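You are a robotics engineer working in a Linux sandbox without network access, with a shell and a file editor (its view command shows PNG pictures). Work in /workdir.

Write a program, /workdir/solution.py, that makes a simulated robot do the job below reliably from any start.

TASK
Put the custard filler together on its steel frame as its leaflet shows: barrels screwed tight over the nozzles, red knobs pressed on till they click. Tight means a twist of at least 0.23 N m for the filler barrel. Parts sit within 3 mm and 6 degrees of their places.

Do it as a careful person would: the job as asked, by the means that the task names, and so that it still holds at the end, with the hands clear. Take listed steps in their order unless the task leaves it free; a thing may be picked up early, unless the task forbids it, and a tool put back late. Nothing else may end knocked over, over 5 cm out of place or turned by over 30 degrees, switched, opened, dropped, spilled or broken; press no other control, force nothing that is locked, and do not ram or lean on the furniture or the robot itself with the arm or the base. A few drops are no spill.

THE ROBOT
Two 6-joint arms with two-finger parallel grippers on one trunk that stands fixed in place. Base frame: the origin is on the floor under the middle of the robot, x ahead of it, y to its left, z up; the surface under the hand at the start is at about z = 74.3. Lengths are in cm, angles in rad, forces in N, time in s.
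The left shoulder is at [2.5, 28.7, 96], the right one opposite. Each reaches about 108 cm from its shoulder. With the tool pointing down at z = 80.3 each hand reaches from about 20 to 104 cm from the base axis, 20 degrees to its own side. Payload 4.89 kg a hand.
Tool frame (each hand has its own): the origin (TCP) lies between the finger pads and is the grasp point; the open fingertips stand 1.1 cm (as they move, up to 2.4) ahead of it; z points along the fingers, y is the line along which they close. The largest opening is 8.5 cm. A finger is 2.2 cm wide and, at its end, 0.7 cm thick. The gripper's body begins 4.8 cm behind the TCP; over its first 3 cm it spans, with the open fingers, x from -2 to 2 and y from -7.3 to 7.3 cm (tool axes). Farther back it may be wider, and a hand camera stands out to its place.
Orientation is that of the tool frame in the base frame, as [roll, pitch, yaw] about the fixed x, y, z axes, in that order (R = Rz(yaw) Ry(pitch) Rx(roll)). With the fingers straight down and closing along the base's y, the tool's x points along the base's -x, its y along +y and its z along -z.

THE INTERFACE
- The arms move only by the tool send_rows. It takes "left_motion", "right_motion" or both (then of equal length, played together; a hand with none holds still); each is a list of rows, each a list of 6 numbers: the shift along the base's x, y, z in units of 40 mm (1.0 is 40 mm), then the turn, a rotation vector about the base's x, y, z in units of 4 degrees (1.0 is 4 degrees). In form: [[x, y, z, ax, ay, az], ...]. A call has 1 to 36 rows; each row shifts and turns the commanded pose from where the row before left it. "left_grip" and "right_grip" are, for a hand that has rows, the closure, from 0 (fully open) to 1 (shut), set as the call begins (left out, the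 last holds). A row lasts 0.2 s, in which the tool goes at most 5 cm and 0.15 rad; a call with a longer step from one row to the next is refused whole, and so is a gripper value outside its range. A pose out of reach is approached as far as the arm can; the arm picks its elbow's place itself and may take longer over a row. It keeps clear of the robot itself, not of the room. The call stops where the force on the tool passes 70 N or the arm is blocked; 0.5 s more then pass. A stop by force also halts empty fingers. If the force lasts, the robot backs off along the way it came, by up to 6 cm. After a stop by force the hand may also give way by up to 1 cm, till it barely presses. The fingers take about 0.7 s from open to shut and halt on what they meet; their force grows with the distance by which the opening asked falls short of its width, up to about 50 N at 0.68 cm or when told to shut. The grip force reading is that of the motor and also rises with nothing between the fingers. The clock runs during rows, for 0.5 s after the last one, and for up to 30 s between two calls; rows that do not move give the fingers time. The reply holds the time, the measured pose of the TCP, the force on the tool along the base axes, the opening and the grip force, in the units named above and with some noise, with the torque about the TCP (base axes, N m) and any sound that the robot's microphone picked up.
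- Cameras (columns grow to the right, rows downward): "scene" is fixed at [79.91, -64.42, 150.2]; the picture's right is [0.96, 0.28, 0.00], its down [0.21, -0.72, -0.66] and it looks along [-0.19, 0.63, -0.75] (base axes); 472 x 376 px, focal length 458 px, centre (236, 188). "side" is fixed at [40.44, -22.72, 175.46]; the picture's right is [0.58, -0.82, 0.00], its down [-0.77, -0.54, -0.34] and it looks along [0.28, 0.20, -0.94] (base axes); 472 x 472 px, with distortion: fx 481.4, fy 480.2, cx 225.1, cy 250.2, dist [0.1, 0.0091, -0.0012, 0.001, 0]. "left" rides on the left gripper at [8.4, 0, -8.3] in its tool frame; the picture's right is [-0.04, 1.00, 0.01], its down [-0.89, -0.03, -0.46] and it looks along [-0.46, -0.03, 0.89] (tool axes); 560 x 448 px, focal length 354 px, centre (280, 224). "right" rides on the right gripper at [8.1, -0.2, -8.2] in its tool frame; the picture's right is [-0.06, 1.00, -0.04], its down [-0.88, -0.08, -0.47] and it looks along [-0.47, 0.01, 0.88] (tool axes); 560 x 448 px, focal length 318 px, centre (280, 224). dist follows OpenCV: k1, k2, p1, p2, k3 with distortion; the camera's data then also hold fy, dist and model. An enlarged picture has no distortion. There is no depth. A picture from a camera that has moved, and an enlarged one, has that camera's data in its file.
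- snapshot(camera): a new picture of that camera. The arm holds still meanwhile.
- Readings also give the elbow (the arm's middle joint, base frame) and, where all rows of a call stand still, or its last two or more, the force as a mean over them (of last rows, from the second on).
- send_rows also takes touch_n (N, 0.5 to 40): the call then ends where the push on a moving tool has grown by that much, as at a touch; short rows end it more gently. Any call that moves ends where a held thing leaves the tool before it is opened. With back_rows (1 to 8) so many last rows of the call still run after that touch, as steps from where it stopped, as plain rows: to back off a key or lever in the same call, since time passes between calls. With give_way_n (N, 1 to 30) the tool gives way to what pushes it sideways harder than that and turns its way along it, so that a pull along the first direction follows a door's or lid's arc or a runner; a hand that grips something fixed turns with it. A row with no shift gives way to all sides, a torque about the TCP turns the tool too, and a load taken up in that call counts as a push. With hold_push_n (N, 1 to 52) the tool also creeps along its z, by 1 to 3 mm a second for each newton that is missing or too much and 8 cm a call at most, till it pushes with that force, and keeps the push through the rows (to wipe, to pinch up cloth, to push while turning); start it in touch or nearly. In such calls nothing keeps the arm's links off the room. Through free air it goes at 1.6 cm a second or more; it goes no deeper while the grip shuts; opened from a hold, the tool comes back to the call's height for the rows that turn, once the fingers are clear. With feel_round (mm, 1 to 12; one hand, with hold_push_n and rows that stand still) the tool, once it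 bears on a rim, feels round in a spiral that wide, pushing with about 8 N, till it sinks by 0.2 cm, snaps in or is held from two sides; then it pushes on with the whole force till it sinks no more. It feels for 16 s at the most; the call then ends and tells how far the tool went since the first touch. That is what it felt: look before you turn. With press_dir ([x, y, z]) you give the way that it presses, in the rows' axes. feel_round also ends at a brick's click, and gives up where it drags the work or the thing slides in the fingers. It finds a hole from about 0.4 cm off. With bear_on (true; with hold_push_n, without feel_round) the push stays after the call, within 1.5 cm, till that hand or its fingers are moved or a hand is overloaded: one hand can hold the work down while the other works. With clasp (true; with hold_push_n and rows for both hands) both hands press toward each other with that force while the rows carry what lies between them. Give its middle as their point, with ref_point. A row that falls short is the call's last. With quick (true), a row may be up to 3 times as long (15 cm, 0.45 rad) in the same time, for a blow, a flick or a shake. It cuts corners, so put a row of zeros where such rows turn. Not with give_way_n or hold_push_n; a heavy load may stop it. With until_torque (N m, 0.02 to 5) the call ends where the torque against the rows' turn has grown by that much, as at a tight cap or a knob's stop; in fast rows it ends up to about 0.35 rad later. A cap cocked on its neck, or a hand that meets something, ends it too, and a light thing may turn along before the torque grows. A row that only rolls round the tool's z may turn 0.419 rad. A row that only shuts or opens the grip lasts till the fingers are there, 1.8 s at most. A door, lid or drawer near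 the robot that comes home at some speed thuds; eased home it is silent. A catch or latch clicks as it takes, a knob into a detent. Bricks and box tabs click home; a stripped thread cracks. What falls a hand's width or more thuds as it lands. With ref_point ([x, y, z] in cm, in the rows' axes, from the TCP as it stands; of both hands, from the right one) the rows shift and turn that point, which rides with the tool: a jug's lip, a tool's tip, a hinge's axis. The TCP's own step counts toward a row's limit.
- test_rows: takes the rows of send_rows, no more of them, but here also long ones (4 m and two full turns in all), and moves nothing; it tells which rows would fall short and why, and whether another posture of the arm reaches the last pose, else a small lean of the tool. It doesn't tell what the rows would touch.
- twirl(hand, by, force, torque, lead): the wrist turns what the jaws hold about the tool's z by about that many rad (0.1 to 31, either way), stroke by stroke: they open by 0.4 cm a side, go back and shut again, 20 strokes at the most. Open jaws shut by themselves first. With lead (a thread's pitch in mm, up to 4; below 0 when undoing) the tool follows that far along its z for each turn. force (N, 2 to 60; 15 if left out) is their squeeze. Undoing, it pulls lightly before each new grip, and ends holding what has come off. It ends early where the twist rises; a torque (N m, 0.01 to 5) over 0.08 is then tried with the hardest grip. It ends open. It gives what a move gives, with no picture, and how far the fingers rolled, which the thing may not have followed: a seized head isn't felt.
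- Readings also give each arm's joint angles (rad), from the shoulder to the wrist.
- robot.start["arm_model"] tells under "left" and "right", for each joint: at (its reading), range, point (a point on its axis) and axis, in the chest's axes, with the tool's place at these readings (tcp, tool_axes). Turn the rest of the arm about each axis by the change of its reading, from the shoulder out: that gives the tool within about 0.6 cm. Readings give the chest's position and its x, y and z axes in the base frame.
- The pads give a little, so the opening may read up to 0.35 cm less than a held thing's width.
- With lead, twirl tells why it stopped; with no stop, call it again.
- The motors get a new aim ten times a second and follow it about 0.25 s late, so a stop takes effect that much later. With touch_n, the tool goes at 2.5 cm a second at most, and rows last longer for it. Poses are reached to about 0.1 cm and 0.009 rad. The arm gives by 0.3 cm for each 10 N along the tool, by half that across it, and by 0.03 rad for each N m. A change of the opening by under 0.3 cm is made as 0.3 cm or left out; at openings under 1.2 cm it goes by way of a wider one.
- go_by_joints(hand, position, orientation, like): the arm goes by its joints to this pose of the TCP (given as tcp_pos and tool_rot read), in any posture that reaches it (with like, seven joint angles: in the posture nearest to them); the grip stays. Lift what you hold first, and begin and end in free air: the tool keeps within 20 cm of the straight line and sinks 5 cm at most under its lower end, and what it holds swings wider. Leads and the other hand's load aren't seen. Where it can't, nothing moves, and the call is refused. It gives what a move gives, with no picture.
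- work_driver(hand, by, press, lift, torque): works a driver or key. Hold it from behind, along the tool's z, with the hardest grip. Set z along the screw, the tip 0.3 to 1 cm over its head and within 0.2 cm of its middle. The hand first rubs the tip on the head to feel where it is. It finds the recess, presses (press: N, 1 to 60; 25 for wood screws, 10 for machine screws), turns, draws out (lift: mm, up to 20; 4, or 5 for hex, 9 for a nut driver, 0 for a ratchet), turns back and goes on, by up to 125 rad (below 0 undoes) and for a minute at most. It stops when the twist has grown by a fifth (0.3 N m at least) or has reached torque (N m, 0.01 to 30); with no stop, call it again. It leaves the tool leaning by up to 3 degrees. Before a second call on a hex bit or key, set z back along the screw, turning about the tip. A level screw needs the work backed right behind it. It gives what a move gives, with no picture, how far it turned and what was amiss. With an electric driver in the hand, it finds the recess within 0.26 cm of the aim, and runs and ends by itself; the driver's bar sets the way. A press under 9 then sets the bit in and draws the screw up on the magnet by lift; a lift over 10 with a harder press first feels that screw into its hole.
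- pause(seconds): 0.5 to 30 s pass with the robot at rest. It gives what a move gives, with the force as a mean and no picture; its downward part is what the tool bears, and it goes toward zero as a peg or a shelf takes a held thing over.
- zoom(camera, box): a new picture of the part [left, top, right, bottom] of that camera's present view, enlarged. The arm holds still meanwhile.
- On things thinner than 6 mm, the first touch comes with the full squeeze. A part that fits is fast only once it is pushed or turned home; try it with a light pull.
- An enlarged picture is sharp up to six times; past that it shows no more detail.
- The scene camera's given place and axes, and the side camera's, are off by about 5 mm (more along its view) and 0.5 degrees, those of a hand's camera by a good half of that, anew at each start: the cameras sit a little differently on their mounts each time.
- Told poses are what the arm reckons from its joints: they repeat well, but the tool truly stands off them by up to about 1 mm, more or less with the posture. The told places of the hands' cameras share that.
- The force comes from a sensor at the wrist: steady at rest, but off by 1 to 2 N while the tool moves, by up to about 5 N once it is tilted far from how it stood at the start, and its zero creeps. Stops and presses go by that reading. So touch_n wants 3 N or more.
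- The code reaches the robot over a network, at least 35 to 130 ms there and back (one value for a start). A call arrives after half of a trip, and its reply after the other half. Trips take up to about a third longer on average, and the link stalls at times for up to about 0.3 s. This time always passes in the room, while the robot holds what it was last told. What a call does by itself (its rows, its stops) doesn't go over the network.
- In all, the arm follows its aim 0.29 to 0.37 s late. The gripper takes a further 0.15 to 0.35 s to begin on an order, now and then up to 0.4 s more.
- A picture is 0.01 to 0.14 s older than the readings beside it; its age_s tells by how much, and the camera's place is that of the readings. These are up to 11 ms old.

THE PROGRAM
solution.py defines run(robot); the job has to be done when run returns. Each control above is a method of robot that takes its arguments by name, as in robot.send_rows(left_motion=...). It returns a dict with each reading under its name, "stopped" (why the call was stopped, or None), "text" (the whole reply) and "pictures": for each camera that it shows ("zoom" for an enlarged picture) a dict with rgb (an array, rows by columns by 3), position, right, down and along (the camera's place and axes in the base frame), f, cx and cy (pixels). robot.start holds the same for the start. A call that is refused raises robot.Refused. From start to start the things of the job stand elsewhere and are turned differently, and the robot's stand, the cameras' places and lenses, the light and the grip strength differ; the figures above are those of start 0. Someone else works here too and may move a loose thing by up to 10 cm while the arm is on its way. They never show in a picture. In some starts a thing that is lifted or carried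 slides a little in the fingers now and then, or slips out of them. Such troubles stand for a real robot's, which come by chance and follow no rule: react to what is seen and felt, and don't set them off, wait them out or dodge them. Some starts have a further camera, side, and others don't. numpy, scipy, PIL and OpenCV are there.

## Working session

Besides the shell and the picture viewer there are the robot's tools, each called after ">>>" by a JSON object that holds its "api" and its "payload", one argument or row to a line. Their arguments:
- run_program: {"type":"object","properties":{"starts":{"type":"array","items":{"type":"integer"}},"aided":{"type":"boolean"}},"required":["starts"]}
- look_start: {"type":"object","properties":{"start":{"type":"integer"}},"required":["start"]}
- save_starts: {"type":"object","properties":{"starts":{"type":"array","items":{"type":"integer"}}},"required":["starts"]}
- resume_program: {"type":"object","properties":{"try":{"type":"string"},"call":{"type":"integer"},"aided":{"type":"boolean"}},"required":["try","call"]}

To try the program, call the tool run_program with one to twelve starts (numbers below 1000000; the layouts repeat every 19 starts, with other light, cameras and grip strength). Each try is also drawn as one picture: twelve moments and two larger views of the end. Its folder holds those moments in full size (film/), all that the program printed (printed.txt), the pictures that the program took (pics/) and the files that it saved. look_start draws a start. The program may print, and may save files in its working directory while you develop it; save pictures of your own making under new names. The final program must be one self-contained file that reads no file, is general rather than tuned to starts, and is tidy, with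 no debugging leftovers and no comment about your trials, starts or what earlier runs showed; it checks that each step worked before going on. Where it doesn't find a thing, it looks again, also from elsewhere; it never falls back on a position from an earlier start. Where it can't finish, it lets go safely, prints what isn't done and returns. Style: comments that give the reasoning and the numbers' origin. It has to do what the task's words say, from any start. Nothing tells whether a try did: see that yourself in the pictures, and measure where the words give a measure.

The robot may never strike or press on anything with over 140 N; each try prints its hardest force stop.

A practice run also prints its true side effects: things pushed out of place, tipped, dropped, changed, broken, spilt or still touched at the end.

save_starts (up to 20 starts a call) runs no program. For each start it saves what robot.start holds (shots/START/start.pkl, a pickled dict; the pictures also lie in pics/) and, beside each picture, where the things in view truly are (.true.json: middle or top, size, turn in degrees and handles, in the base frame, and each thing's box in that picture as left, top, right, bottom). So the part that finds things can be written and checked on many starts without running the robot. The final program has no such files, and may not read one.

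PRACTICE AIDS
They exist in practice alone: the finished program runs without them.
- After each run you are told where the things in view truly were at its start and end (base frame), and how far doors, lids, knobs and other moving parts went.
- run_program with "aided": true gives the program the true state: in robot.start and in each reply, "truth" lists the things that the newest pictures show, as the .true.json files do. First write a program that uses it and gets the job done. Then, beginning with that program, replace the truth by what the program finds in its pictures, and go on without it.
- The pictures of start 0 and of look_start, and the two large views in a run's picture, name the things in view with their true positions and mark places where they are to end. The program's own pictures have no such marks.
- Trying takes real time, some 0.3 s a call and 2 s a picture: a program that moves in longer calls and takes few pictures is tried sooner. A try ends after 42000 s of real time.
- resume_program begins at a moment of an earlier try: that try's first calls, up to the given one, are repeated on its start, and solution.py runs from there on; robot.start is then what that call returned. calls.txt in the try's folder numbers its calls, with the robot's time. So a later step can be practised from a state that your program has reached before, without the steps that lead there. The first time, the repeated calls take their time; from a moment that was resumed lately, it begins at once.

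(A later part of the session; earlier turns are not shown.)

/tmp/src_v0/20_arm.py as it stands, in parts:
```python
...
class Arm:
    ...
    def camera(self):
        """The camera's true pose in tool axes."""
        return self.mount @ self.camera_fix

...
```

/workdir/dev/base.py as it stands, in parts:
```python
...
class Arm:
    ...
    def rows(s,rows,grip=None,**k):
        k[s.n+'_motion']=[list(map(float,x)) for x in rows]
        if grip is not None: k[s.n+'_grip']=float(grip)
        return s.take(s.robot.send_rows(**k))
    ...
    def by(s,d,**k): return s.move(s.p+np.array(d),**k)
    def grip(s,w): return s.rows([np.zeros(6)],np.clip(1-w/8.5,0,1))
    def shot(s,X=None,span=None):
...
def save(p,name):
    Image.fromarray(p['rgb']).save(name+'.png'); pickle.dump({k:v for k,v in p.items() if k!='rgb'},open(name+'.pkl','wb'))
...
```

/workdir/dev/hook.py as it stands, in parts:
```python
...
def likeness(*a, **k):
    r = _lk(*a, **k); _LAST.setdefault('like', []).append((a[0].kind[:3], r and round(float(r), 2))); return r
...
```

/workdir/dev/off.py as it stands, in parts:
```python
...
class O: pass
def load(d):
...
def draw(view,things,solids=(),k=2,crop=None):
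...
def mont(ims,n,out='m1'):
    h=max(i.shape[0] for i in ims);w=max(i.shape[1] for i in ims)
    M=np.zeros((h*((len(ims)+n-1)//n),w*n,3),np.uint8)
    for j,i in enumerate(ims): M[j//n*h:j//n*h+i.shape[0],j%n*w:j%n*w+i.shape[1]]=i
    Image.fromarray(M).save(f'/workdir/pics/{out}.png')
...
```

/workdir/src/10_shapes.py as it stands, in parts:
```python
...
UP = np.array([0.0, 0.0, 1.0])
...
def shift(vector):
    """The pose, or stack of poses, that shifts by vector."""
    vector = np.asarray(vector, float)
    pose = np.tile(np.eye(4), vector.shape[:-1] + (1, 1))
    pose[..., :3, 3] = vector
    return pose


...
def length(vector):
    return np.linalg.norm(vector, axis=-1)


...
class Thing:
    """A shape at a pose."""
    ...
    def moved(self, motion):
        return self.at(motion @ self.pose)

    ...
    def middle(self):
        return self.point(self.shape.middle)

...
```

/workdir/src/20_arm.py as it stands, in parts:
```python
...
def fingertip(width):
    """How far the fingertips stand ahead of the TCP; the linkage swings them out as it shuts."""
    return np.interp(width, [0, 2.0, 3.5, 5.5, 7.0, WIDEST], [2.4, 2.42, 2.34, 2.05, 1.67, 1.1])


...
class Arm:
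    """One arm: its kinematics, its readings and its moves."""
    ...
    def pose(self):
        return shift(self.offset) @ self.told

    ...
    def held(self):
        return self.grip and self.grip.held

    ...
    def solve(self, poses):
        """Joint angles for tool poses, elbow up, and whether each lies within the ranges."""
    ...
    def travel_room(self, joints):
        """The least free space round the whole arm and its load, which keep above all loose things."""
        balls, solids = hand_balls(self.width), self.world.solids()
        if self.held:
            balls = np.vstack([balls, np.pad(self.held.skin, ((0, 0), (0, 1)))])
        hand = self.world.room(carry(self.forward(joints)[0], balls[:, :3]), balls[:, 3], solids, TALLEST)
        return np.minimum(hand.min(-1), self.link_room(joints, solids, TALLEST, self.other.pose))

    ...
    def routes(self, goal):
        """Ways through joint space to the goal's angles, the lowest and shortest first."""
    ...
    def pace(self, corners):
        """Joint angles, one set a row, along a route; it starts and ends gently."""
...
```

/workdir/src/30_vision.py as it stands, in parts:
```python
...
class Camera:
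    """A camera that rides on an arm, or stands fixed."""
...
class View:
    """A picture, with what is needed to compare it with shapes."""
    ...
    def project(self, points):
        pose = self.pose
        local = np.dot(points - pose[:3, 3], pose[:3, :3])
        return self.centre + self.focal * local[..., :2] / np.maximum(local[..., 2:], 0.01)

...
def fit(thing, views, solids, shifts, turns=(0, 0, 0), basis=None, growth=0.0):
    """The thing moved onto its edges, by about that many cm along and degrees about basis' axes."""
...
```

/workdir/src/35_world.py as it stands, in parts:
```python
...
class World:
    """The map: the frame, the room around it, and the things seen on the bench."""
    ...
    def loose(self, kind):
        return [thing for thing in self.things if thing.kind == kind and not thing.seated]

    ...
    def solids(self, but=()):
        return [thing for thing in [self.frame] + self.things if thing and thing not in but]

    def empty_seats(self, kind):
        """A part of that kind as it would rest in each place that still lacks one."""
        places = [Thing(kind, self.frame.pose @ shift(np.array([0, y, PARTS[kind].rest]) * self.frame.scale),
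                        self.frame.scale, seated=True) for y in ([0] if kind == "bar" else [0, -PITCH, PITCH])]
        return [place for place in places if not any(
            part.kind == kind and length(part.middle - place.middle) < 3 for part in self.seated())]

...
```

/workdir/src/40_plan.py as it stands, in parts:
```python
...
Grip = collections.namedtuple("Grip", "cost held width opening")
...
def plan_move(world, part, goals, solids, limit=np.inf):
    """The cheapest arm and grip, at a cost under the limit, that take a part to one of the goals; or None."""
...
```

```bash
cd /workdir; cut -c1-260 runs/011_start16/notes.txt | grep -v "watch\|width" | sed 's/  */ /g'
```

```text
76 111s SURVEY [72.65 8.88 73.69] -6.0 1.013 missing {}
76 111s FETCH nozzle [50.56 19.27 75.95] left cost 0.3 grip 0.0 pick 0.1 tilt 0 out [0. 0. 0.6]
92 165s held [-0.1 0.02 0.09] [ 0.1 0.1 -0. ] before err [-0.02 0.05 0.02] tilt 0.2/0 after err [ 0.03 -0.04 -0.07] tilt 0.2/0 noz0.95 noz0.95
95 175s lower True [ 0.02 -0. 0.09] tilt 0 seat 
100 179s inspect [0.08 0.25] err [ 0.1 -0.13 0.03] tilt 0.0/0 noz0.96
100 179s FETCH nozzle [84.01 4.58 75.99] left cost 0.3 grip 0.0 pick 0.1 tilt 0 out [0. 0. 0.6]
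116 202s held [-0.13 0.02 0.04] [ 0.1 -0.4 0. ] before err [0.04 0.05 0.05] tilt 0.4/0 after err [ 0.09 -0.05 0. ] tilt 0.4/0 noz0.94 noz0.94
119 212s lower True [0.03 0.05 0.17] tilt 0 seat 
124 217s inspect [0.03 0.54] err [ 0.05 -0.12 0.03] tilt 0.0/0 noz0.99
124 217s FETCH nozzle [78.43 9.95 75.97] left cost 0.3 grip 0.0 pick 0.1 tilt 0 out [0. 0. 0.6]
140 240s held [ 0.01 -0.02 0.08] [ 0.1 0.1 -0. ] before err [0.01 0.02 0.08] tilt 0.4/0 after err [-0.01 0.01 -0.01] tilt 0.4/0 noz0.96 noz0.96
143 250s lower True [ 0. -0.05 0.15] tilt 0 seat 
148 254s inspect [0.08 0.49] err [0. 0.1 0.03] tilt 0.0/0 noz0.96
148 254s FETCH barrel [70.07 35.2 75.66] left cost 2.5 grip 0.0 pick 1.3 tilt 48 out [0. 0. 0.6]
164 285s held [-0.02 -0. -0.04] [ 0.3 -0.1 -0.2] before err [ 0.07 -0.12 -0.06] tilt 0.2/1 after err [ 0.09 -0.09 -0.02] tilt 0.5/1 bar0.94 bar0.93
167 292s lower True [-0.03 -0.06 -0.12] tilt 45 seat 
172 297s inspect [0.06 0.15] err [ 0. -0. 0.13] tilt 0.0/0 bar0.97
178 372s twirl ['fingers rolled: 13.491', 'strokes: 7', 'stopped: the twist at the wrist rose to the torque asked for']
183 377s inspect [0.01 0.06] err [ 0. -0. 0.03] tilt 0.0/0 bar0.58
183 377s FETCH barrel [54.22 35.17 75.72] left cost 2.6 grip 0.0 pick 1.4 tilt 48 out [0. 0. 0.6]
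199 403s held [ 0.03 0.04 -0.06] [0.1 0.4 0. ] before err [ 0.02 -0.07 0.02] tilt 0.4/0 after err [ 0.04 -0.02 0.04] tilt 0.3/0 bar0.89 bar0.89
202 410s lower True [ 0. -0.03 -0.08] tilt 45 seat 
207 415s inspect [0.1 0.1] err [ 0.05 -0.02 0.13] tilt 0.0/0 bar0.89
213 491s twirl ['fingers rolled: 13.247', 'strokes: 7', 'stopped: the twist at the wrist rose to the torque asked for']
218 496s inspect [0.04 0.15] err [ 0.05 -0.02 0.03] tilt 0.0/0 bar0.43
218 496s FETCH barrel [84.17 22.1 75.7 ] left cost 3.2 grip 0.0 pick 0.5 tilt 30 out [0. 0. 0.6]
234 522s held [-0.08 0. 0.16] [-0. -0.2 -0.1] before err [-0.01 -0.02 0.09] tilt 0.3/1 after err [ 0.08 -0.11 -0.05] tilt 0.5/1 bar0.7 bar0.7
237 529s lower True [-0. -0.04 -0.11] tilt 63 seat 
242 535s inspect [0.12 0.05] err [ 0.1 -0.13 0.13] tilt 0.0/0 bar0.46
249 619s twirl ['fingers rolled: 13.16', 'strokes: 7', 'stopped: the twist at the wrist rose to the torque asked for']
254 623s inspect [0.09 0.15] err [ 0.1 -0.13 0.03] tilt 0.0/0 bar0.49
254 623s FETCH piston [65.9 6.23 78.38] left cost 0.3 grip 0.0 pick 0.1 tilt 0 out [0. 0. 0.6]
270 649s held [ 0.05 -0. 0.07] [ 0.2 0.5 -0. ] before err [ 0.02 -0.05 -0.09] tilt 0.4/0 after err [ 0.04 -0.04 -0.16] tilt 0.3/0 pis0.89 pis0.87
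275 671s lower False [ 0.34 -0.05 3.9 ] tilt 1 seat FELT ['the left tool went since the first touch: [0.34, -0.04, -0.81]', 'stopped in row 5 (left hand): it sank and bears again, or is held from two sides; the commanded pose is now the measured one']
278 673s held [ 0.01 -0.02 -0.01] [ 0.2 0.3 -0. ] before err [ 0.11 0. -0.21] tilt 0.1/0 after err [ 0.11 -0.02 -0.2 ] tilt 0.3/0 pis0.87 pis0.87
283 699s lower False [-0.03 0.18 2.87] tilt 1 seat FELT ['the left tool went since the first touch: [-0.04, 0.16, -0.95]']
286 701s held [-0.13 0.06 0. ] [-0.5 -0.8 0. ] before err [ 0.04 0.02 -0.12] tilt 0.7/1 after err [ 0.08 -0.03 -0.12] tilt 0.3/1 pis0.86 pis0.86
291 724s lower False [-0.21 -0.01 3.61] tilt 0 seat FELT ['the left tool went since the first touch: [-0.2, 0.05, -0.93]', 'stopped in row 5 (left hand): it sank and bears again, or is held from two sides; the commanded pose is now the measured one']
291 724s SETBACK the piston doesn't go into its place
297 732s held [ 0.05 0. -0.03] [-0.2 -0.2 0. ] before err [ 0.05 0.01 -0.13] tilt 0.1/1 after err [-0.01 0.03 -0.1 ] tilt 0.2/1 pis0.74 pis0.75
300 738s lower True [-0.03 -0. -0.09] tilt 0 BENCH 
304 743s FETCH piston [49.94 -6.82 78.39] left cost 0.3 grip 0.0 pick 0.1 tilt 0 out [0. 0. 0.6]
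320 767s held [0.06 0.03 0.12] [-0.1 0.6 0. ] before err [ 0.05 -0.04 -0.05] tilt 0.0/0 after err [ 0.06 -0.03 -0.17] tilt 0.6/0 pis0.85 pis0.84
325 796s lower True [ 0.14 -0.07 -0.13] tilt 1 seat FELT ['the left tool went since the first touch: [0.18, -0.04, -1.02]']
330 801s inspect [0.09 1.31] err [-0.05 -0.02 0.02] tilt 0.0/1 pis0.95
330 801s FETCH piston [84.24 13.9 78.41] left cost 0.3 grip 0.0 pick 0.1 tilt 0 out [0. 0. 0.6]
346 824s held [-0.03 -0.01 0.05] [ 0.3 0.2 -0. ] before err [ 0.02 -0.02 -0.1 ] tilt 0.2/0 after err [ 0.04 -0.07 -0.15] tilt 0.2/0 pis0.88 pis0.89
351 853s lower True [0.08 0.17 0.25] tilt 0 seat FELT ['the left tool went since the first touch: [0.07, 0.16, -0.64]']
356 858s inspect [0.09 0.77] err [-0. -0.23 -0.38] tilt 0.0/2 pis0.77
356 858s FETCH piston [78.65 -4.69 78.38] left cost 0.3 grip 0.0 pick 0.1 tilt 0 out [0. 0. 0.6]
372 879s held [ 0.03 -0.01 0.09] [ 0.1 0.4 -0. ] before err [ 0.02 -0.05 -0.05] tilt 0.2/1 after err [ 0.02 -0.05 -0.14] tilt 0.6/1 pis0.87 pis0.88
377 908s lower True [-0.13 0.11 -0.06] tilt 0 seat FELT ['the left tool went since the first touch: [-0.19, 0.17, -0.9]']
382 913s inspect [0.11 1.73] err [ 0.1 -0.1 -0.08] tilt 0.0/2 pis0.92
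382 913s FETCH bar [57.28 10.29 75.67] left cost 0.7 grip 0.0 pick 0.2 tilt 0 out [0. 0. 0.6]
398 937s held [-0.07 -0.01 0.06] [ 0. -0.9 0.1] before err [ 0.07 -0.03 -0.08] tilt 0.1/1 after err [ 0.05 -0.09 -0.14] tilt 1.0/1 bar0.96 bar0.96
401 945s lower True [-0.03 0. 0.17] tilt 1 seat 
406 949s inspect [0.13 1.09] err [ 0.05 -0.12 -0.31] tilt 0.0/1 bar0.97
406 949s FETCH knob [52.4 4.51 74.67] left cost 0.5 grip 0.0 pick 0.4 tilt 0 out [0. 0. 0.6]
422 978s held [-0. -0.01 0.17] [ 0. 0.3 -0. ] before err [ 0.06 -0.12 -0.01] tilt 0.2/0 after err [ 0.06 -0.13 -0.09] tilt 0.4/0 kno0.95 kno0.95
425 984s lower True [0.02 0. 0.28] tilt 0 seat 
430 989s inspect [0.28 0.09] err [-0. -0.13 -0.38] tilt 0.0/0 kno0.95
439 1004s send_rows ['heard: snap']
441 1007s press 22.0
441 1007s FETCH knob [ 69.9 -11.84 74.66] left cost 0.6 grip 0.0 pick 0.4 tilt 0 out [0. 0. 0.6]
457 1033s held [-0.03 -0.02 0.14] [ 0. 0.1 -0. ] before err [ 0.06 -0.06 0.08] tilt 0.2/0 after err [ 0.05 -0.1 -0.06] tilt 0.3/0 kno0.95 kno0.95
460 1040s lower True [ 0.02 -0.04 -0.05] tilt 0 seat 
465 1044s inspect [0.07 0.31] err [-0.05 -0.12 -0.08] tilt 0.0/1 kno0.99
473 1058s send_rows ['heard: snap']
475 1062s press 17.9
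475 1062s FETCH knob [ 61.68 -15.52 74.66] left cost 0.6 grip 0.0 pick 0.4 tilt 0 out [0. 0. 0.6]
491 1084s held [-0.04 0.02 0.18] [0. 0. 0.] before err [ 0.03 -0.01 0.11] tilt 0.1/0 after err [ 0.06 -0.05 -0.07] tilt 0.1/0 kno0.95 kno0.95
494 1091s lower True [-0.02 -0.08 -0.07] tilt 0 seat 
499 1096s inspect [0.06 0.13] err [ 0.1 -0. 0.02] tilt 0.0/0 kno0.98
508 1112s send_rows ['heard: snap']
510 1115s press 22.9
512 1120s real 1063 cpu 74 {'test_rows': 13, 'send_rows': 735, 'zoom': 50, 'twirl': 176} views 119
```

```bash
cd /workdir && cut -c1-300 runs/011_start7/notes.txt | sed 's/  */ /g' | head -90
```

```text
77 102s SURVEY [75.15 15.31 74.33] -7.9 1.063 missing {'rest': 1}
77 102s FETCH bar [69.32 16.23 76.39] left cost 4.6 grip 3.7 pick 0.8 tilt 0 out [-0.95 0.74 0.6 ]
81 139s watch [-0.01 0.02 -0. ] err [-0.09 -0.06 -0.01] tilt 0.0/0 mouNone mouNone mouNone mouNone pisNone pisNone pis0.99 nozNone nozNone nozNone knoNone knoNone knoNone bar1.0
83 141s watch [-0.01 0.02 -0. ] err [-0.1 -0.04 -0.01] tilt 0.0/0 mouNone mouNone mouNone mouNone pisNone pisNone pis0.81 nozNone nozNone nozNone knoNone knoNone knoNone bar1.0
88 150s width 2.81 / 2.79
93 158s held [-0.02 0.01 0.11] [ 0. -0.5 -0.4] before err [-0.04 0.01 0.07] tilt 0.2/0 after err [-0.02 -0. -0.03] tilt 0.7/0 bar0.92 bar0.92
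96 164s lower True [ 0.04 -0.03 -0.03] tilt 0 BENCH 
100 169s watch [-0.03 0.06 -0.01] err [-0.01 0.06 0.02] tilt 0.0/0 mouNone mou0.7 mou0.66 mouNone pis0.83 pisNone pisNone nozNone nozNone nozNone knoNone knoNone kno0.97 bar1.0
100 169s FETCH nozzle [89.09 26.69 76.71] left cost 0.2 grip 0.0 pick 0.1 tilt 0 out [0. 0. 0.6]
104 177s watch [0.07 0.04 0. ] err [-0.04 0.03 0.01] tilt 0.0/0 mouNone mouNone mouNone mouNone pisNone pisNone pisNone nozNone nozNone noz0.88 kno0.97 knoNone knoNone noz0.82
106 179s watch [-0.01 -0. 0. ] err [-0.05 0.03 0.01] tilt 0.0/0 mouNone mouNone mouNone mouNone pisNone pisNone pisNone nozNone nozNone noz0.89 knoNone knoNone knoNone noz0.9
111 188s width 2.81 / 2.79
116 193s held [-0.01 0.02 0.03] [ 0.1 0.1 -0. ] before err [-0. -0.08 0.09] tilt 0.2/0 after err [ 0.02 -0.09 0.06] tilt 0.4/0 noz0.94 noz0.94
119 203s lower True [ 0.05 -0.04 0.06] tilt 0 seat 
124 207s inspect [0.02 0.3 ] err [-0.05 -0.09 0.01] tilt 0.0/0 noz0.97
124 207s FETCH nozzle [62.06 7.43 76.76] left cost 0.2 grip 0.0 pick 0.1 tilt 0 out [0. 0. 0.6]
128 213s watch [-0.02 0.02 -0. ] err [-0.05 -0.05 0.05] tilt 0.0/0 mouNone mouNone mouNone mouNone mouNone pis0.85 pisNone pis0.97 noz0.95 noz0.83 kno0.88 knoNone kno0.95 noz0.78
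130 215s watch [-0. 0.02 -0. ] err [-0.05 -0.03 0.05] tilt 0.0/0 mouNone mouNone mouNone mouNone mouNone pisNone pisNone pis0.83 noz0.98 noz0.92 knoNone knoNone knoNone noz0.92
135 224s width 2.76 / 2.79
140 230s held [-0.04 -0.01 0.02] [ 0.1 0. -0. ] before err [-0.01 -0.06 0.07] tilt 0.3/0 after err [-0.02 -0.11 0.05] tilt 0.3/0 noz0.92 noz0.92
143 239s lower True [0.03 0.01 0.11] tilt 0 seat 
148 244s inspect [0.04 0.7 ] err [-0.02 -0.08 0.01] tilt 0.0/0 noz0.98
148 244s FETCH nozzle [58.46 3.6 76.71] left cost 0.3 grip 0.0 pick 0.1 tilt 0 out [0. 0. 0.6]
152 250s watch [0.03 0.05 0. ] err [-0.01 0.05 0.01] tilt 0.0/0 mou0.75 mouNone mouNone mouNone mouNone mouNone pis0.84 pisNone pis0.95 noz0.75 knoNone knoNone kno0.95 noz0.72
154 252s watch [ 0.04 -0.02 0. ] err [0.03 0.03 0.01] tilt 0.0/0 mouNone mouNone mouNone mouNone mouNone mouNone pis0.78 pisNone pisNone noz0.91 knoNone knoNone knoNone noz0.93
159 261s width 2.76 / 2.79
161 262s send_rows ['heard: thud', 'stopped in row 6 (left hand): the held thing left the tool; the commanded pose is now the measured one']
161 262s SETBACK the nozzle slipped out
161 262s LOOK_FOR nozzle {'rest': 1, 'nozzle': 1}
167 268s found [('nozzle', array([63.86, 0.8 , 75.34]), 'err [-0.04 0. 0.04] tilt 77.0/77')] missing {'rest': 1} noz0.14 nozNone noz0.2 nozNone nozNone noz0.25 nozNone noz0.15 nozNone nozNone nozNone noz0.22 noz0.88 noz0.89
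167 268s FETCH nozzle [63.86 0.8 75.34] left cost 1.9 grip 0.0 pick 0.6 tilt 32 out [0. 0. 0.6]
171 277s watch [ 0.04 -0. 0. ] err [ 0. -0. 0.04] tilt 77.0/77 mouNone mou0.42 mouNone mouNone mouNone mouNone pis0.85 pisNone pis0.94 noz0.88 knoNone knoNone kno0.89 noz0.91
173 280s watch [ 0.01 0. -0. ] err [ 0.01 -0. 0.04] tilt 77.0/77 mouNone mouNone mouNone mouNone mouNone mouNone pisNone pisNone pisNone noz0.98 knoNone knoNone knoNone noz0.98
178 289s width 2.81 / 2.79
183 295s held [ 0.02 -0.04 0. ] [ 0.3 0.5 -0.3] before err [0.03 0.06 0.03] tilt 0.2/1 after err [0.01 0.04 0.01] tilt 0.7/1 noz0.92 noz0.91
186 304s lower True [-0.02 0.04 0.55] tilt 46 seat 
191 308s inspect [0.04 0.08] err [ 0.02 -0.01 0.01] tilt 0.0/0 noz0.99
191 308s FETCH barrel [92.17 48.77 76.49] left cost 2.5 grip 0.0 pick 0.8 tilt 39 out [0. 0. 0.6]
195 317s watch [ 0.01 0.03 -0.02] err [-0.02 0. -0.03] tilt 93.0/93 bar0.94 mouNone mouNone mouNone mouNone mouNone mouNone pisNone pisNone pisNone knoNone knoNone knoNone bar0.94
197 320s SETBACK a barrel is no longer where it was
197 320s watch [0. 0. 0.] err [ 5.18 -1.2 -0.03] tilt 93.0/92 bar0.01 bar0.03 mouNone mouNone mouNone mouNone mouNone mouNone pisNone pisNone pisNone knoNone knoNone knoNone
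198 322s LOOK_FOR barrel {'barrel': 1, 'rest': 1}
204 328s found [('barrel', array([87.15, 49.47, 76.5 ]), 'err [-0.05 -0.03 0. ] tilt 93.0/92')] missing {'rest': 1} mouNone mouNone mouNone pisNone pisNone pisNone knoNone knoNone knoNone barNone barNone barNone bar0.87 bar0.84
204 328s FETCH barrel [51.17 23.97 76.51] left cost 2.5 grip 0.0 pick 1.3 tilt 48 out [0. 0. 0.6]
208 336s watch [ 0.04 0.01 -0. ] err [ 0.01 -0.02 0.01] tilt 93.0/93 barNone mouNone mouNone mouNone mouNone mouNone mouNone pisNone pisNone pisNone knoNone knoNone knoNone bar0.82
210 339s watch [ 0.05 -0.01 0. ] err [ 0.05 -0.03 0.01] tilt 93.0/93 barNone mouNone mouNone mouNone mouNone mouNone mouNone pisNone pisNone pisNone knoNone knoNone knoNone bar0.98
215 348s width 3.89 / 3.94
220 356s held [-0.04 0.02 0.11] [-0.1 0.2 0.1] before err [-0.15 0. 0.11] tilt 0.4/0 after err [-0.03 -0.02 0.06] tilt 0.5/0 bar0.84 bar0.85
223 362s lower True [0.04 0.01 0.1 ] tilt 45 seat 
228 366s inspect [0.12 0.19] err [-0.05 0.01 -0.04] tilt 0.0/0 bar0.9
234 445s twirl ['fingers rolled: 17.104', 'strokes: 6']
237 452s SETBACK the barrel isn't tight yet
243 486s twirl ['fingers rolled: 1.449', 'strokes: 3', 'stopped: the twist at the wrist rose to the torque asked for']
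248 493s inspect [0.04 0.22] err [-0.05 0.01 0.03] tilt 0.0/0 bar0.5
248 493s FETCH barrel [74.88 42.84 76.48] left cost 2.6 grip 0.0 pick 1.3 tilt 48 out [0. 0. 0.6]
252 498s watch [ 0.02 -0.01 -0. ] err [-0. -0.07 -0.02] tilt 93.0/93 bar0.85 mouNone mouNone mouNone mouNone mouNone mouNone pisNone pisNone pisNone knoNone knoNone knoNone bar0.91
254 501s watch [ 0. -0.05 0.01] err [ 0. -0.12 -0.01] tilt 93.0/93 bar0.7 mouNone mouNone mouNone mouNone mouNone mouNone pisNone pisNone pisNone knoNone knoNone knoNone bar0.97
259 510s width 3.89 / 3.94
264 517s held [-0.67 -0. 0.55] [-0.1 -3.5 0. ] before err [-0.83 0.22 0.11] tilt 0.1/6 after err [-0.24 0.02 0.19] tilt 3.4/6 bar0.65 bar0.76
268 541s lower True [-0.16 0.04 0.24] tilt 41 seat FELT ['the left tool went since the first touch: [-0.09, 0.01, -0.14]']
273 546s inspect [0.1 0.19] err [-0.02 -0.08 -0.04] tilt 0.0/0 bar0.78
279 623s twirl ['fingers rolled: 17.104', 'strokes: 6']
282 629s SETBACK the barrel isn't tight yet
288 664s twirl ['fingers rolled: 1.449', 'strokes: 3', 'stopped: the twist at the wrist rose to the torque asked for']
293 671s inspect [inf inf] err [-0.02 -0.08 0.03] tilt 0.0/0 bar0.27
293 671s SETBACK the barrel jammed on its thread
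299 694s twirl ['fingers rolled: 0.0', 'strokes: 2', 'stopped: the twist at the wrist rose to the torque asked for']
304 698s inspect [inf inf] err [-0.02 -0.08 0.03] tilt 0.0/0 bar0.22
304 698s SETBACK the barrel jammed on its thread
310 721s twirl ['fingers rolled: 0.0', 'strokes: 2', 'stopped: the twist at the wrist rose to the torque asked for']
315 725s inspect [inf inf] err [-0.02 -0.08 0.03] tilt 0.0/0 bar0.24
315 725s SETBACK the barrel jammed on its thread
321 748s twirl ['fingers rolled: 0.0', 'strokes: 2', 'stopped: the twist at the wrist rose to the torque asked for']
326 753s inspect [0.05 0.22] err [-0.02 -0.08 0.03] tilt 0.0/0 bar0.35
326 753s FETCH barrel [87.15 49.47 76.5 ] left cost 2.5 grip 0.0 pick 1.2 tilt 48 out [0. 0. 0.6]
330 759s watch [-0.05 0.01 -0.01] err [-0.11 -0.03 -0. ] tilt 93.0/92 bar0.9 mouNone mouNone mouNone mouNone mouNone mouNone pisNone pisNone pisNone knoNone knoNone knoNone bar0.91
332 762s SETBACK a barrel is no longer where it was
332 762s watch [0. 0. 0.] err [-0.11 -0.03 -0. ] tilt 93.0/92 bar0.17 bar0.17 mouNone mouNone mouNone mouNone mouNone mouNone pisNone pisNone pisNone knoNone knoNone knoNone
333 764s LOOK_FOR barrel {'barrel': 1, 'rest': 1}
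339 770s found [('barrel', array([87.16, 49.49, 76.5 ]), 'err [-0.04 -0.01 0. ] tilt 93.0/92')] missing {'rest': 1} mouNone mouNone mouNone mouNone mouNone pisNone pisNone pisNone knoNone knoNone knoNone barNone bar0.81 bar0.78
339 770s FETCH barrel [87.16 49.49 76.5 ] left cost 2.5 grip 0.0 pick 1.2 tilt 48 out [0. 0. 0.6]
343 776s watch [-0.07 -0.02 -0.01] err [-0.11 -0.03 -0. ] tilt 93.0/92 bar0.93 mouNone mouNone mouNone mouNone mouNone mouNone pisNone pisNone pisNone knoNone knoNone knoNone bar0.91
345 779s SETBACK a barrel is no longer where it was
345 779s watch [0. 0. 0.] err [-0.11 -0.03 -0. ] tilt 93.0/92 bar0.17 bar0.17 mouNone mouNone mouNone mouNone mouNone mouNone pisNone pisNone pisNone knoNone knoNone knoNone
346 782s LOOK_FOR barrel {'barrel': 1, 'rest': 1}
352 788s found [('barrel', array([87.15, 49.46, 76.5 ]), 'err [-0.05 -0.04 0. ] tilt 93.0/92')] missing {'rest': 1} mouNone mouNone mouNone mouNone mouNone pisNone pisNone pisNone knoNone knoNone knoNone barNone bar0.8 bar0.78
352 788s FETCH barrel [87.15 49.46 76.5 ] left cost 2.5 grip 0.0 pick 1.2 tilt 48 out [0. 0. 0.6]
356 794s watch [-0.11 -0. -0.01] err [-0.16 -0.05 -0. ] tilt 93.0/92 bar0.78 mouNone mouNone mouNone mouNone mouNone mouNone pisNone pisNone pisNone knoNone knoNone knoNone bar0.91
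358 797s SETBACK a barrel is no longer where it was
358 797s watch [0. 0. 0.] err [-0.16 -0.05 -0. ] tilt 93.0/92 bar0.17 bar0.17 mouNone mouNone mouNone mouNone mouNone mouNone pisNone pisNone pisNone knoNone knoNone knoNone
```

```bash
cd /workdir && cat > dev/rep.py <<'E'
"""replay views of full runs"""
from off import *
ST=pickle.load(open('/workdir/shots/0/start.pkl','rb'))
class Run:
    def __init__(s,d):
        s.d=d=d if '/' in d else '/workdir/runs/'+d
        s.meta=pickle.load(open(d+'/views.pkl','rb')); s.fs=sorted(glob.glob(d+'/pics/*zoom.png'),key=lambda f:int(os.path.basename(f).split('_')[0]))
        s.idx={m['n']:i for i,m in enumerate(s.meta)}
    def world(s,n):
        m=s.meta[s.idx[n]]; w=World(); r=O(); r.start=ST
        for h in('left','right'):
            a=Arm(r,h,w); a.offset=m['offset'][h]; a.told=a.aim=shift(-a.offset)@m['tool'][h]; a.joints=a.solve(a.told)[0]; a.camera.fix=m['fix'][h]; a.width=m['width'][h]; a.can_follow=lambda p:True
            if h in m['held']: k,P,wd,op=m['held'][h]; a.grip=Grip(0,Thing(k,P,m['frame'][1]),wd,op)
        w.scene=Camera(r,'scene',w); w.scene.fix=m['fix']['scene']
        w.frame=m['frame'] and Thing('frame',*m['frame']); w.missing=collections.Counter(m['missing']); w.last_seen=m['last_seen']
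        for k,P,sc,se,f in m['things']: t=Thing(k,P,sc,se); t.fast=f; w.things.append(t)
        return w
    def view(s,n,w):
        i=s.idx[n]; m=s.meta[i]; pic=dict(m['pic'],rgb=np.array(Image.open(s.fs[i]).convert('RGB')))
        cam=dict(left=w.arms[0].camera,right=w.arms[1].camera,scene=w.scene)[m['hand']]
        if hasattr(cam,'casts') and not cam.casts:
            cam.casts.append(None)
            first=[x['n'] for x in s.meta if x['hand']==m['hand'] and 'survey' in x['tag']+' survey'*('calibrate' in x['tag'])][:3]
            cam.casts.clear()
            for f in first: j=s.idx[f]; View(dict(s.meta[j]['pic'],rgb=np.array(Image.open(s.fs[j]).convert('RGB'))),cam)
        v=View(pic,cam); v.robot_balls=m['balls']; v.rgb=pic['rgb']; v.meta=m; return v
    def ns(s,word): return [m['n'] for m in s.meta if word in m['tag']]
def nearest(w,v):
    return min(w.things,key=lambda t:length(v.project(t.middle)-v.size/2))
E
cat > dev/show.py <<'E'
from rep import *
ims=[]
for a in sys.argv[1:]:
    if '_' in a: R=Run(a); continue
    n=int(a); w=R.world(n); v=R.view(n,w); held=[x.held.moved(x.pose) for x in w.arms if x.held]
    im=draw(v,held or w.things,w.solids(),k=1); im=cv2.resize(im,(420,336),interpolation=cv2.INTER_AREA); cv2.putText(im,a,(5,15),0,.5,(255,255,0)); ims.append(im)
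mont(ims,min(3,len(ims)))
E
cd dev && python3 show.py 011_start7 292 293 332 263 264 011_start16 270; sed -n '271,275p;321,326p' ../runs/011_start16/trace.txt | cut -c1-300; grep -v "watch\|width" ../runs/011_start0/notes.txt | sed -n 13,17p | cut -c1-200;  sed -n '148,153p' ../runs/011_start0/trace.txt | cut -c1-400
```

```text
271 deliver/lower/line send_rows {'touch_n': 6, 'left_motion': 7} 651.2 [72.64, 8.86, 95.04] 1.32 41.8 [1.1, -0.1, 0.6] [0.03, 0.15, 0.0] []
272 deliver/lower/line send_rows {'touch_n': 6, 'left_motion': 4} 652.8 [72.61, 8.86, 94.99] 1.32 42.3 [0.9, 0.4, 0.7] [-0.05, 0.12, -0.01] []
273 lower/sink/line send_rows {'touch_n': 6, 'left_motion': 32} 655.3 [72.63, 8.86, 93.92] 1.32 41.3 [1.0, 0.1, 1.3] [-0.01, 0.13, -0.01] ["stopped in row 9 (left hand): the force on the tool changed by as much as was asked; the commanded pose now lies on the row's line, as far along as th"]
274 mount_one/deliver/lower send_rows {'hold_push_n': 10, 'feel_round': 4, 'press_dir': [0, 0, -1], 'left_motion': 5} 669.2 [72.97, 8.83, 93.1] 1.32 42.0 [1.4, 0.0, 0.3] [-0.01, 0.15, 0.03] ['the left tool went since the first touch: [0.34, -0.04, -0.81]', 'stopped in row 5 (left hand): it sank and 
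275 lower/sink/line send_rows {'touch_n': 6, 'left_motion': 22} 670.6 [72.96, 8.84, 93.1] 1.32 42.2 [0.9, 0.0, 1.1] [0.0, 0.11, 0.02] ["stopped in row 4 (left hand): the force on the tool changed by as much as was asked; the commanded pose now lies on the row's line, as far along as th"]
321 deliver/lower/line send_rows {'touch_n': 6, 'left_motion': 7} 769.6 [72.68, 8.85, 95.09] 1.29 41.6 [0.6, 0.0, 0.6] [0.01, 0.08, 0.01] []
322 deliver/lower/line send_rows {'touch_n': 6, 'left_motion': 4} 771.2 [72.65, 8.92, 95.07] 1.29 41.4 [1.1, -0.2, 0.3] [0.03, 0.15, 0.0] []
323 lower/sink/line send_rows {'touch_n': 6, 'left_motion': 32} 773.7 [72.69, 8.89, 93.78] 1.29 41.7 [1.2, -0.1, -0.8] [-0.1, 0.03, 0.01] ["stopped in row 9 (left hand): the force on the tool changed by as much as was asked; the commanded pose now lies on the row's line, as far along as th"]
324 mount_one/deliver/lower send_rows {'hold_push_n': 10, 'feel_round': 4, 'press_dir': [0, 0, -1], 'left_motion': 5} 791.1 [72.84, 8.85, 92.77] 1.29 41.9 [1.0, 3.4, 7.4] [0.1, 0.05, -0.04] ['the left tool went since the first touch: [0.18, -0.04, -1.02]']
325 lower/sink/line send_rows {'touch_n': 6, 'left_motion': 21} 796.4 [72.78, 8.82, 89.12] 1.29 41.7 [0.7, 0.2, 1.2] [-0.02, 0.09, 0.01] ["stopped in row 21 (left hand): the force on the tool changed by as much as was asked; the commanded pose now lies on the row's line, as far along as t"]
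326 mount_one/deliver/set_opening send_rows {'left_grip': 0.66, 'left_motion': 1} 797.8 [72.78, 8.83, 89.12] 2.97 0.1 [0.4, 0.2, 0.8] [-0.02, 0.04, 0.01] []
148 241s   inspect [0.03 0.59] err [ 0.07  0.01 -0.15] tilt 0.0/0 noz0.98
148 241s FETCH barrel [58.46 19.29 76.28] right cost 2.7 grip 0.0 pick 1.3 tilt 48 out [0.  0.  0.6]
151 254s SETBACK no free way for the right arm
151 254s FETCH barrel [58.46 19.29 76.28] right cost 2.7 grip 0.0 pick 1.3 tilt 48 out [0.  0.  0.6]
152 263s SETBACK no free way for the right arm
148 inspect/both_views/view zoom {'camera': 'scene', 'box': [231, 197, 310, 259]}       ['5.97 times; it has an f, cx and cy of its own']
149 go/route_to/can_follow test_rows {'left_motion': 21}       ['every row is in reach']
150 reach/park/go send_rows {'left_motion': 21} 253.0 [25.97, 26.0, 135.91] 4.23 0.0 [0.8, 0.0, 0.1] [0.0, 0.13, 0.0] []
151 fetch/reach/set_opening send_rows {'right_grip': 0.37, 'right_motion': 1} 254.5 [25.96, -25.95, 135.98] 5.32 0.1 [-0.5, -0.5, 0.7] [0.07, -0.07, -0.01] []
152 fetch/reach/set_opening send_rows {'right_grip': 0.37, 'right_motion': 1} 263.0 [25.96, -25.95, 135.98] 5.32 0.0 [-0.5, -0.6, 0.4] [0.07, -0.07, -0.01] []
153 fetch/reach/set_opening send_rows {'right_grip': 0.37, 'right_motion': 1} 271.2 [25.96, -25.95, 135.98] 5.32 0.0 [-0.7, -0.5, 0.3] [0.07, -0.09, -0.01] []
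```

View /workdir/pics/m1.png

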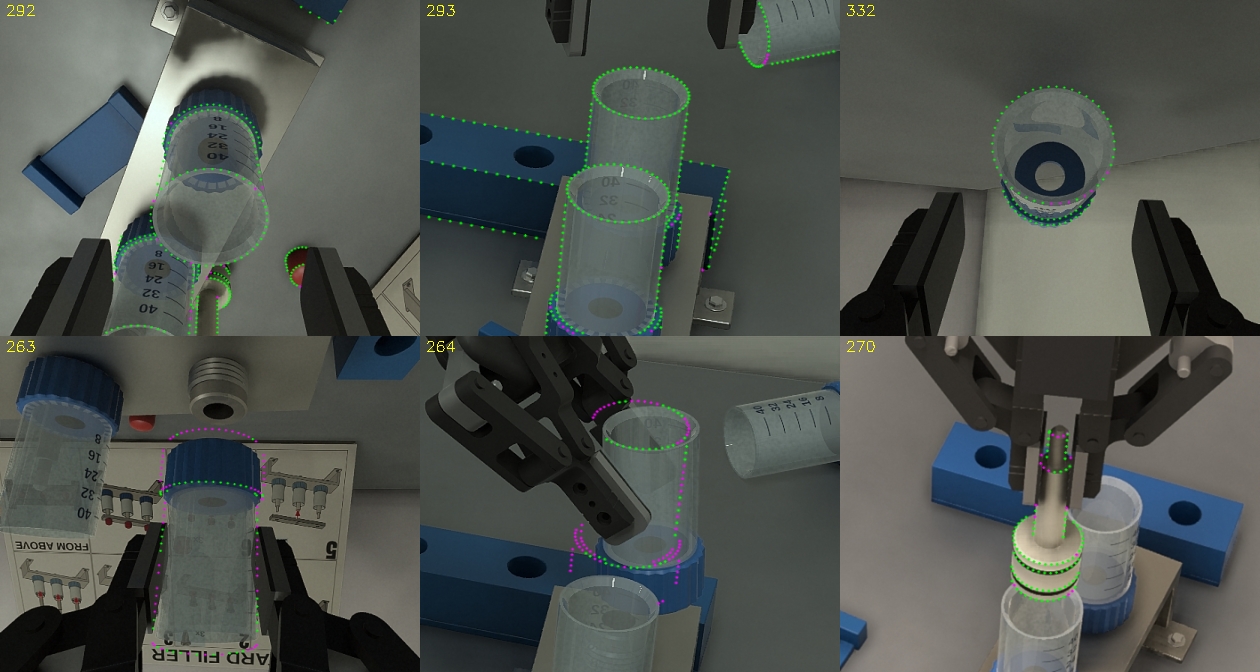

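```bash
cd /workdir && cat dev/base.py > solution.py && cat >> solution.py <<'E'
def run(robot):
    A=Arm(robot,'left'); C=np.array([72.6,8.9,86])
    def tr(n):
        t=robot.snapshot(camera='left')['truth']
        t=min([x for x in t if x['name']==n],key=lambda x:np.linalg.norm(np.array(x['centre'][:2])-C[:2])); print('   TRUTH',t['centre'],t['tilt'],t['foot_top_z'])
    tr('white piston'); tr('filler barrel')
    for k in range(26):
        r=A.rows([[0,0,-.3/4/2,0,0,0]]*2); print(A.p,A.F,A.T,r['stopped'])
        if A.F[2]>30: break
    tr('white piston'); A.grip(3); A.by([0,0,6]); tr('white piston'); save(A.shot(C,7),'p')
E
```

```text
(no output)
```

>>> {"api": "resume_program", "payload": {
  "try": "011_start16",
  "call": 272,
  "aided": true
}}

```text
start 16: the program ran to its end; ended at 687 s after 33 calls; force stops 0; side effects: the hand isn't clear of filler piston; picture: runs/012_start16/film.png
truly, at the start (base frame, cm): push bar middle [57.2, 10.3, 75.7], turned -82.0 degrees; steel nozzle middle [78.4, 10.0, 75.9], turned 15.0 degrees; white piston middle [65.8, 6.2, 78.4], turned 140.0 degrees; steel nozzle middle [84.0, 4.6, 75.9], turned 35.0 degrees; white piston middle [78.6, -4.7, 78.4], turned -82.0 degrees; steel nozzle middle [50.4, 19.3, 75.9], turned 45.0 degrees; white piston middle [84.3, 14.0, 78.4], turned -93.0 degrees; filler barrel middle [54.1, 35.2, 75.7], turned -109.0 degrees; red knob middle [61.6, -15.6, 74.7], turned 111.0 degrees; filler barrel middle [84.1, 22.2, 75.7], turned 157.0 degrees; red knob middle [69.9, -11.8, 74.7], turned 9.0 degrees; filler barrel middle [70.0, 35.2, 75.7], turned -97.0 degrees; red knob middle [52.4, 4.6, 74.7], turned -140.0 degrees; nozzle rack middle [70.2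, 25.9, 75.2], turned -91.0 degrees; bar rest middle [59.1, 9.0, 74.4], turned -96.0 degrees; small nylon mould middle [66.9, -22.0, 75.3], turned -117.0 degrees
truly, at the end (base frame, cm): push bar middle [57.2, 10.3, 75.7], turned -82.0 degrees; steel nozzle middle [71.9, 1.7, 78.4], turned -40.0 degrees; white piston middle [72.6, 8.9, 85.8], turned 85.0 degrees; steel nozzle middle [72.6, 8.9, 78.4], turned -21.0 degrees; white piston middle [78.6, -4.7, 78.4], turned -82.0 degrees; steel nozzle middle [73.3, 16.1, 78.4], turned -24.0 degrees; white piston middle [84.3, 14.0, 78.4], turned -93.0 degrees; filler barrel middle [72.6, 8.9, 82.7], turned 56.0 degrees; red knob middle [61.6, -15.6, 74.7], turned 111.0 degrees; filler barrel middle [73.3, 16.1, 82.7], turned 65.0 degrees; red knob middle [69.9, -11.8, 74.7], turned 9.0 degrees; filler barrel middle [71.9, 1.8, 82.7], turned 44.0 degrees; red knob middle [52.4, 4.6, 74.7], turned -140.0 degrees; bar rest middle [59.1, 9.0, 74.4], turned -96.0 degrees; nozzle rack middle [70.2, 25.9, 75.2], turned -91.0 degrees; filler leaflet middle [100.2, 5.7, 87.1], turned -95.0 degrees
   TRUTH [72.6, 8.9, 91.8] 0 [87.0, 96.5]
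   TRUTH [72.6, 8.9, 82.7] 0 [79.0, 86.4]
[72.61  8.88 94.72] [0.9 0.8 0.7] [-0.13  0.1  -0.01] None
[72.62  8.87 94.43] [0.7 0.4 0.7] [-0.06  0.1  -0.01] None
[72.62  8.88 94.11] [0.8 0.5 0.6] [-0.07  0.12  0.  ] None
[72.62  8.87 93.92] [1.1 0.5 3.1] [-0.05  0.14  0.  ] None
[72.62  8.86 93.91] [0.2 0.8 8.9] [-0.03  0.21  0.  ] None
[72.6   8.86 93.9 ] [-1.2  1.  14.4] [0.03 0.23 0.01] None
[72.61  8.89 93.36] [-0.6  1.  10.6] [ 0.03  0.21 -0.01] None
[72.59  8.89 93.06] [-0.5  1.2 10.3] [-0.01  0.22  0.  ] None
[72.6   8.89 92.78] [-0.3  0.7 10.3] [0.03 0.17 0.  ] None
[72.58  8.88 92.45] [-0.2  0.4 10.7] [0.04 0.14 0.  ] None
[72.6   8.88 92.16] [-0.2  0.9 10.4] [-0.03  0.16 -0.01] None
[72.59  8.87 91.83] [-1.   1.4 10.7] [-0.07  0.13  0.  ] None
[72.63  8.88 91.52] [-1.4  0.8 10.8] [0.04 0.12 0.  ] None
[72.61  8.87 91.2 ] [-0.4  1.  10.5] [0.03 0.23 0.  ] None
[72.61  8.87 90.95] [-0.2  0.8 11.1] [ 0.05  0.19 -0.01] None
[72.61  8.87 90.68] [-0.1  0.7 11. ] [ 0.05  0.19 -0.01] None
[72.6   8.88 90.39] [ 0.1  0.9 10.8] [ 0.    0.23 -0.01] None
[72.59  8.88 90.1 ] [-0.6  1.2 10.7] [-0.03  0.15 -0.02] None
[72.61  8.87 89.8 ] [-0.7  1.  11.2] [-0.01  0.12  0.  ] None
[72.59  8.89 89.49] [-0.3  1.  10.8] [ 0.    0.19 -0.01] None
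[72.6   8.88 89.18] [ 0.   0.8 10.9] [0.02 0.26 0.01] None
[72.62  8.88 89.03] [-0.9  1.4 14. ] [0.   0.26 0.01] None
[72.63  8.88 89.03] [-1.4  1.6 20.2] [0.02 0.41 0.  ] None
[72.64  8.88 89.02] [-3.2  2.1 26.7] [ 0.04  0.42 -0.01] None
[72.64  8.88 89.02] [-3.9  2.5 32.1] [ 0.1   0.55 -0.02] None
   TRUTH [72.6, 8.9, 85.8] 0 [81.1, 90.5]
   TRUTH [72.6, 8.9, 85.8] 0 [81.1, 90.6]
```

```bash
cd /workdir/dev && cat > t11.py <<'E'
from rep import *
R=Run('011_start0'); w=R.world(148); L,A=w.arms; L.told=L.parking; L.joints=L.solve(L.parking)[0]
p=min(w.loose('barrel'),key=lambda t:t.middle[0]); pl=plan_move(w,p,w.empty_seats('barrel'),w.solids(but=[p])); print(pl.arm.name)
g=pl.pick.empty[-1]; j=A.solve(g)[0]; A.width=5.3; print(A.joints,j,A.travel_room(np.array([A.joints,j])), g[:3])
for k,c in zip(range(6),A.routes(j)): print(A.travel_room(A.pace(c)).round(1))
R=Run('011_start7'); w=R.world(263); A=w.arms[0]; V=[R.view(n,w) for n in(263,264)]
part=A.held.moved(A.pose); pads=A.pose@shift((fingertip(A.width)-.6)*UP); S=w.solids()
tr=min([t for t in V[0].meta['truth'] if 'barrel' in t['name']],key=lambda t:length(part.middle-t['centre']))
f=part
for wide in(4,4,2,1):
    f=fit(f,V,S,(wide*.15,.03,wide*.15),(.5,wide*2,.5),pads); print(f.middle-tr['centre'],f.tilt,likeness(f,V,S), (np.linalg.inv(pads)@f.pose@np.linalg.inv(part.pose)@pads)[:3,3])
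E
python3 t11.py
```

```text
right
[ 0.12 -0.43  1.29  0.86  1.57  0.13] [ 0.96  1.19  0.47  1.3   2.35 -1.08] [4.34 1.01] [[ 0.39 -0.81  0.43 55.78]
 [-0.55 -0.58 -0.61 23.05]
 [ 0.74  0.   -0.67 88.86]]
[4.3 4.3 4.3 4.3 4.3 4.3 4.3 4.3 4.3 4.3 4.3 4.3 4.1 3.5 3.  2.5 2.1 1.7 1.5 1.2 1.1 1.  1. ]
[4.3 4.3 4.3 4.3 4.3 4.3 4.3 4.3 4.3 4.3 4.3 4.3 3.9 3.4 2.9 2.4 2.  1.7 1.4 1.2 1.1 1.  1. ]
[4.3 4.3 4.3 4.3 4.3 4.3 4.3 4.3 4.3 4.3 4.3 4.3 4.3 4.  3.4 2.9 2.5 2.1 1.7 1.4 1.2 1.1 1.  1. ]
[4.3 4.3 4.3 4.3 4.3 4.3 4.3 4.3 4.3 4.3 4.3 4.3 3.9 3.3 2.8 2.3 1.9 1.6 1.3 1.1 1.  1.  1. ]
[4.3 4.3 4.3 4.3 4.3 4.3 4.3 4.3 4.3 4.3 4.3 4.3 4.3 3.7 3.2 2.7 2.2 1.9 1.5 1.3 1.1 1.  1.  1. ]
[4.3 4.3 4.3 4.3 4.3 4.3 4.3 4.3 4.3 4.3 4.3 4.3 4.  3.5 2.9 2.4 2.  1.7 1.4 1.2 1.  1.  1. ]
[-0.24  0.02  0.19] 3.4318172114636782 0.7631578947368421 [-0.49 -0.01  0.35]
[-0.03 -0.04  0.07] 5.51865220493882 0.834061135371179 [-0.56 -0.    0.56]
[-0.03 -0.03  0.07] 5.507563023582436 0.8464912280701754 [-0.56  0.    0.56]
[-0.03 -0.03  0.07] 5.50958537182201 0.8508771929824561 [-0.56  0.01  0.56]
```

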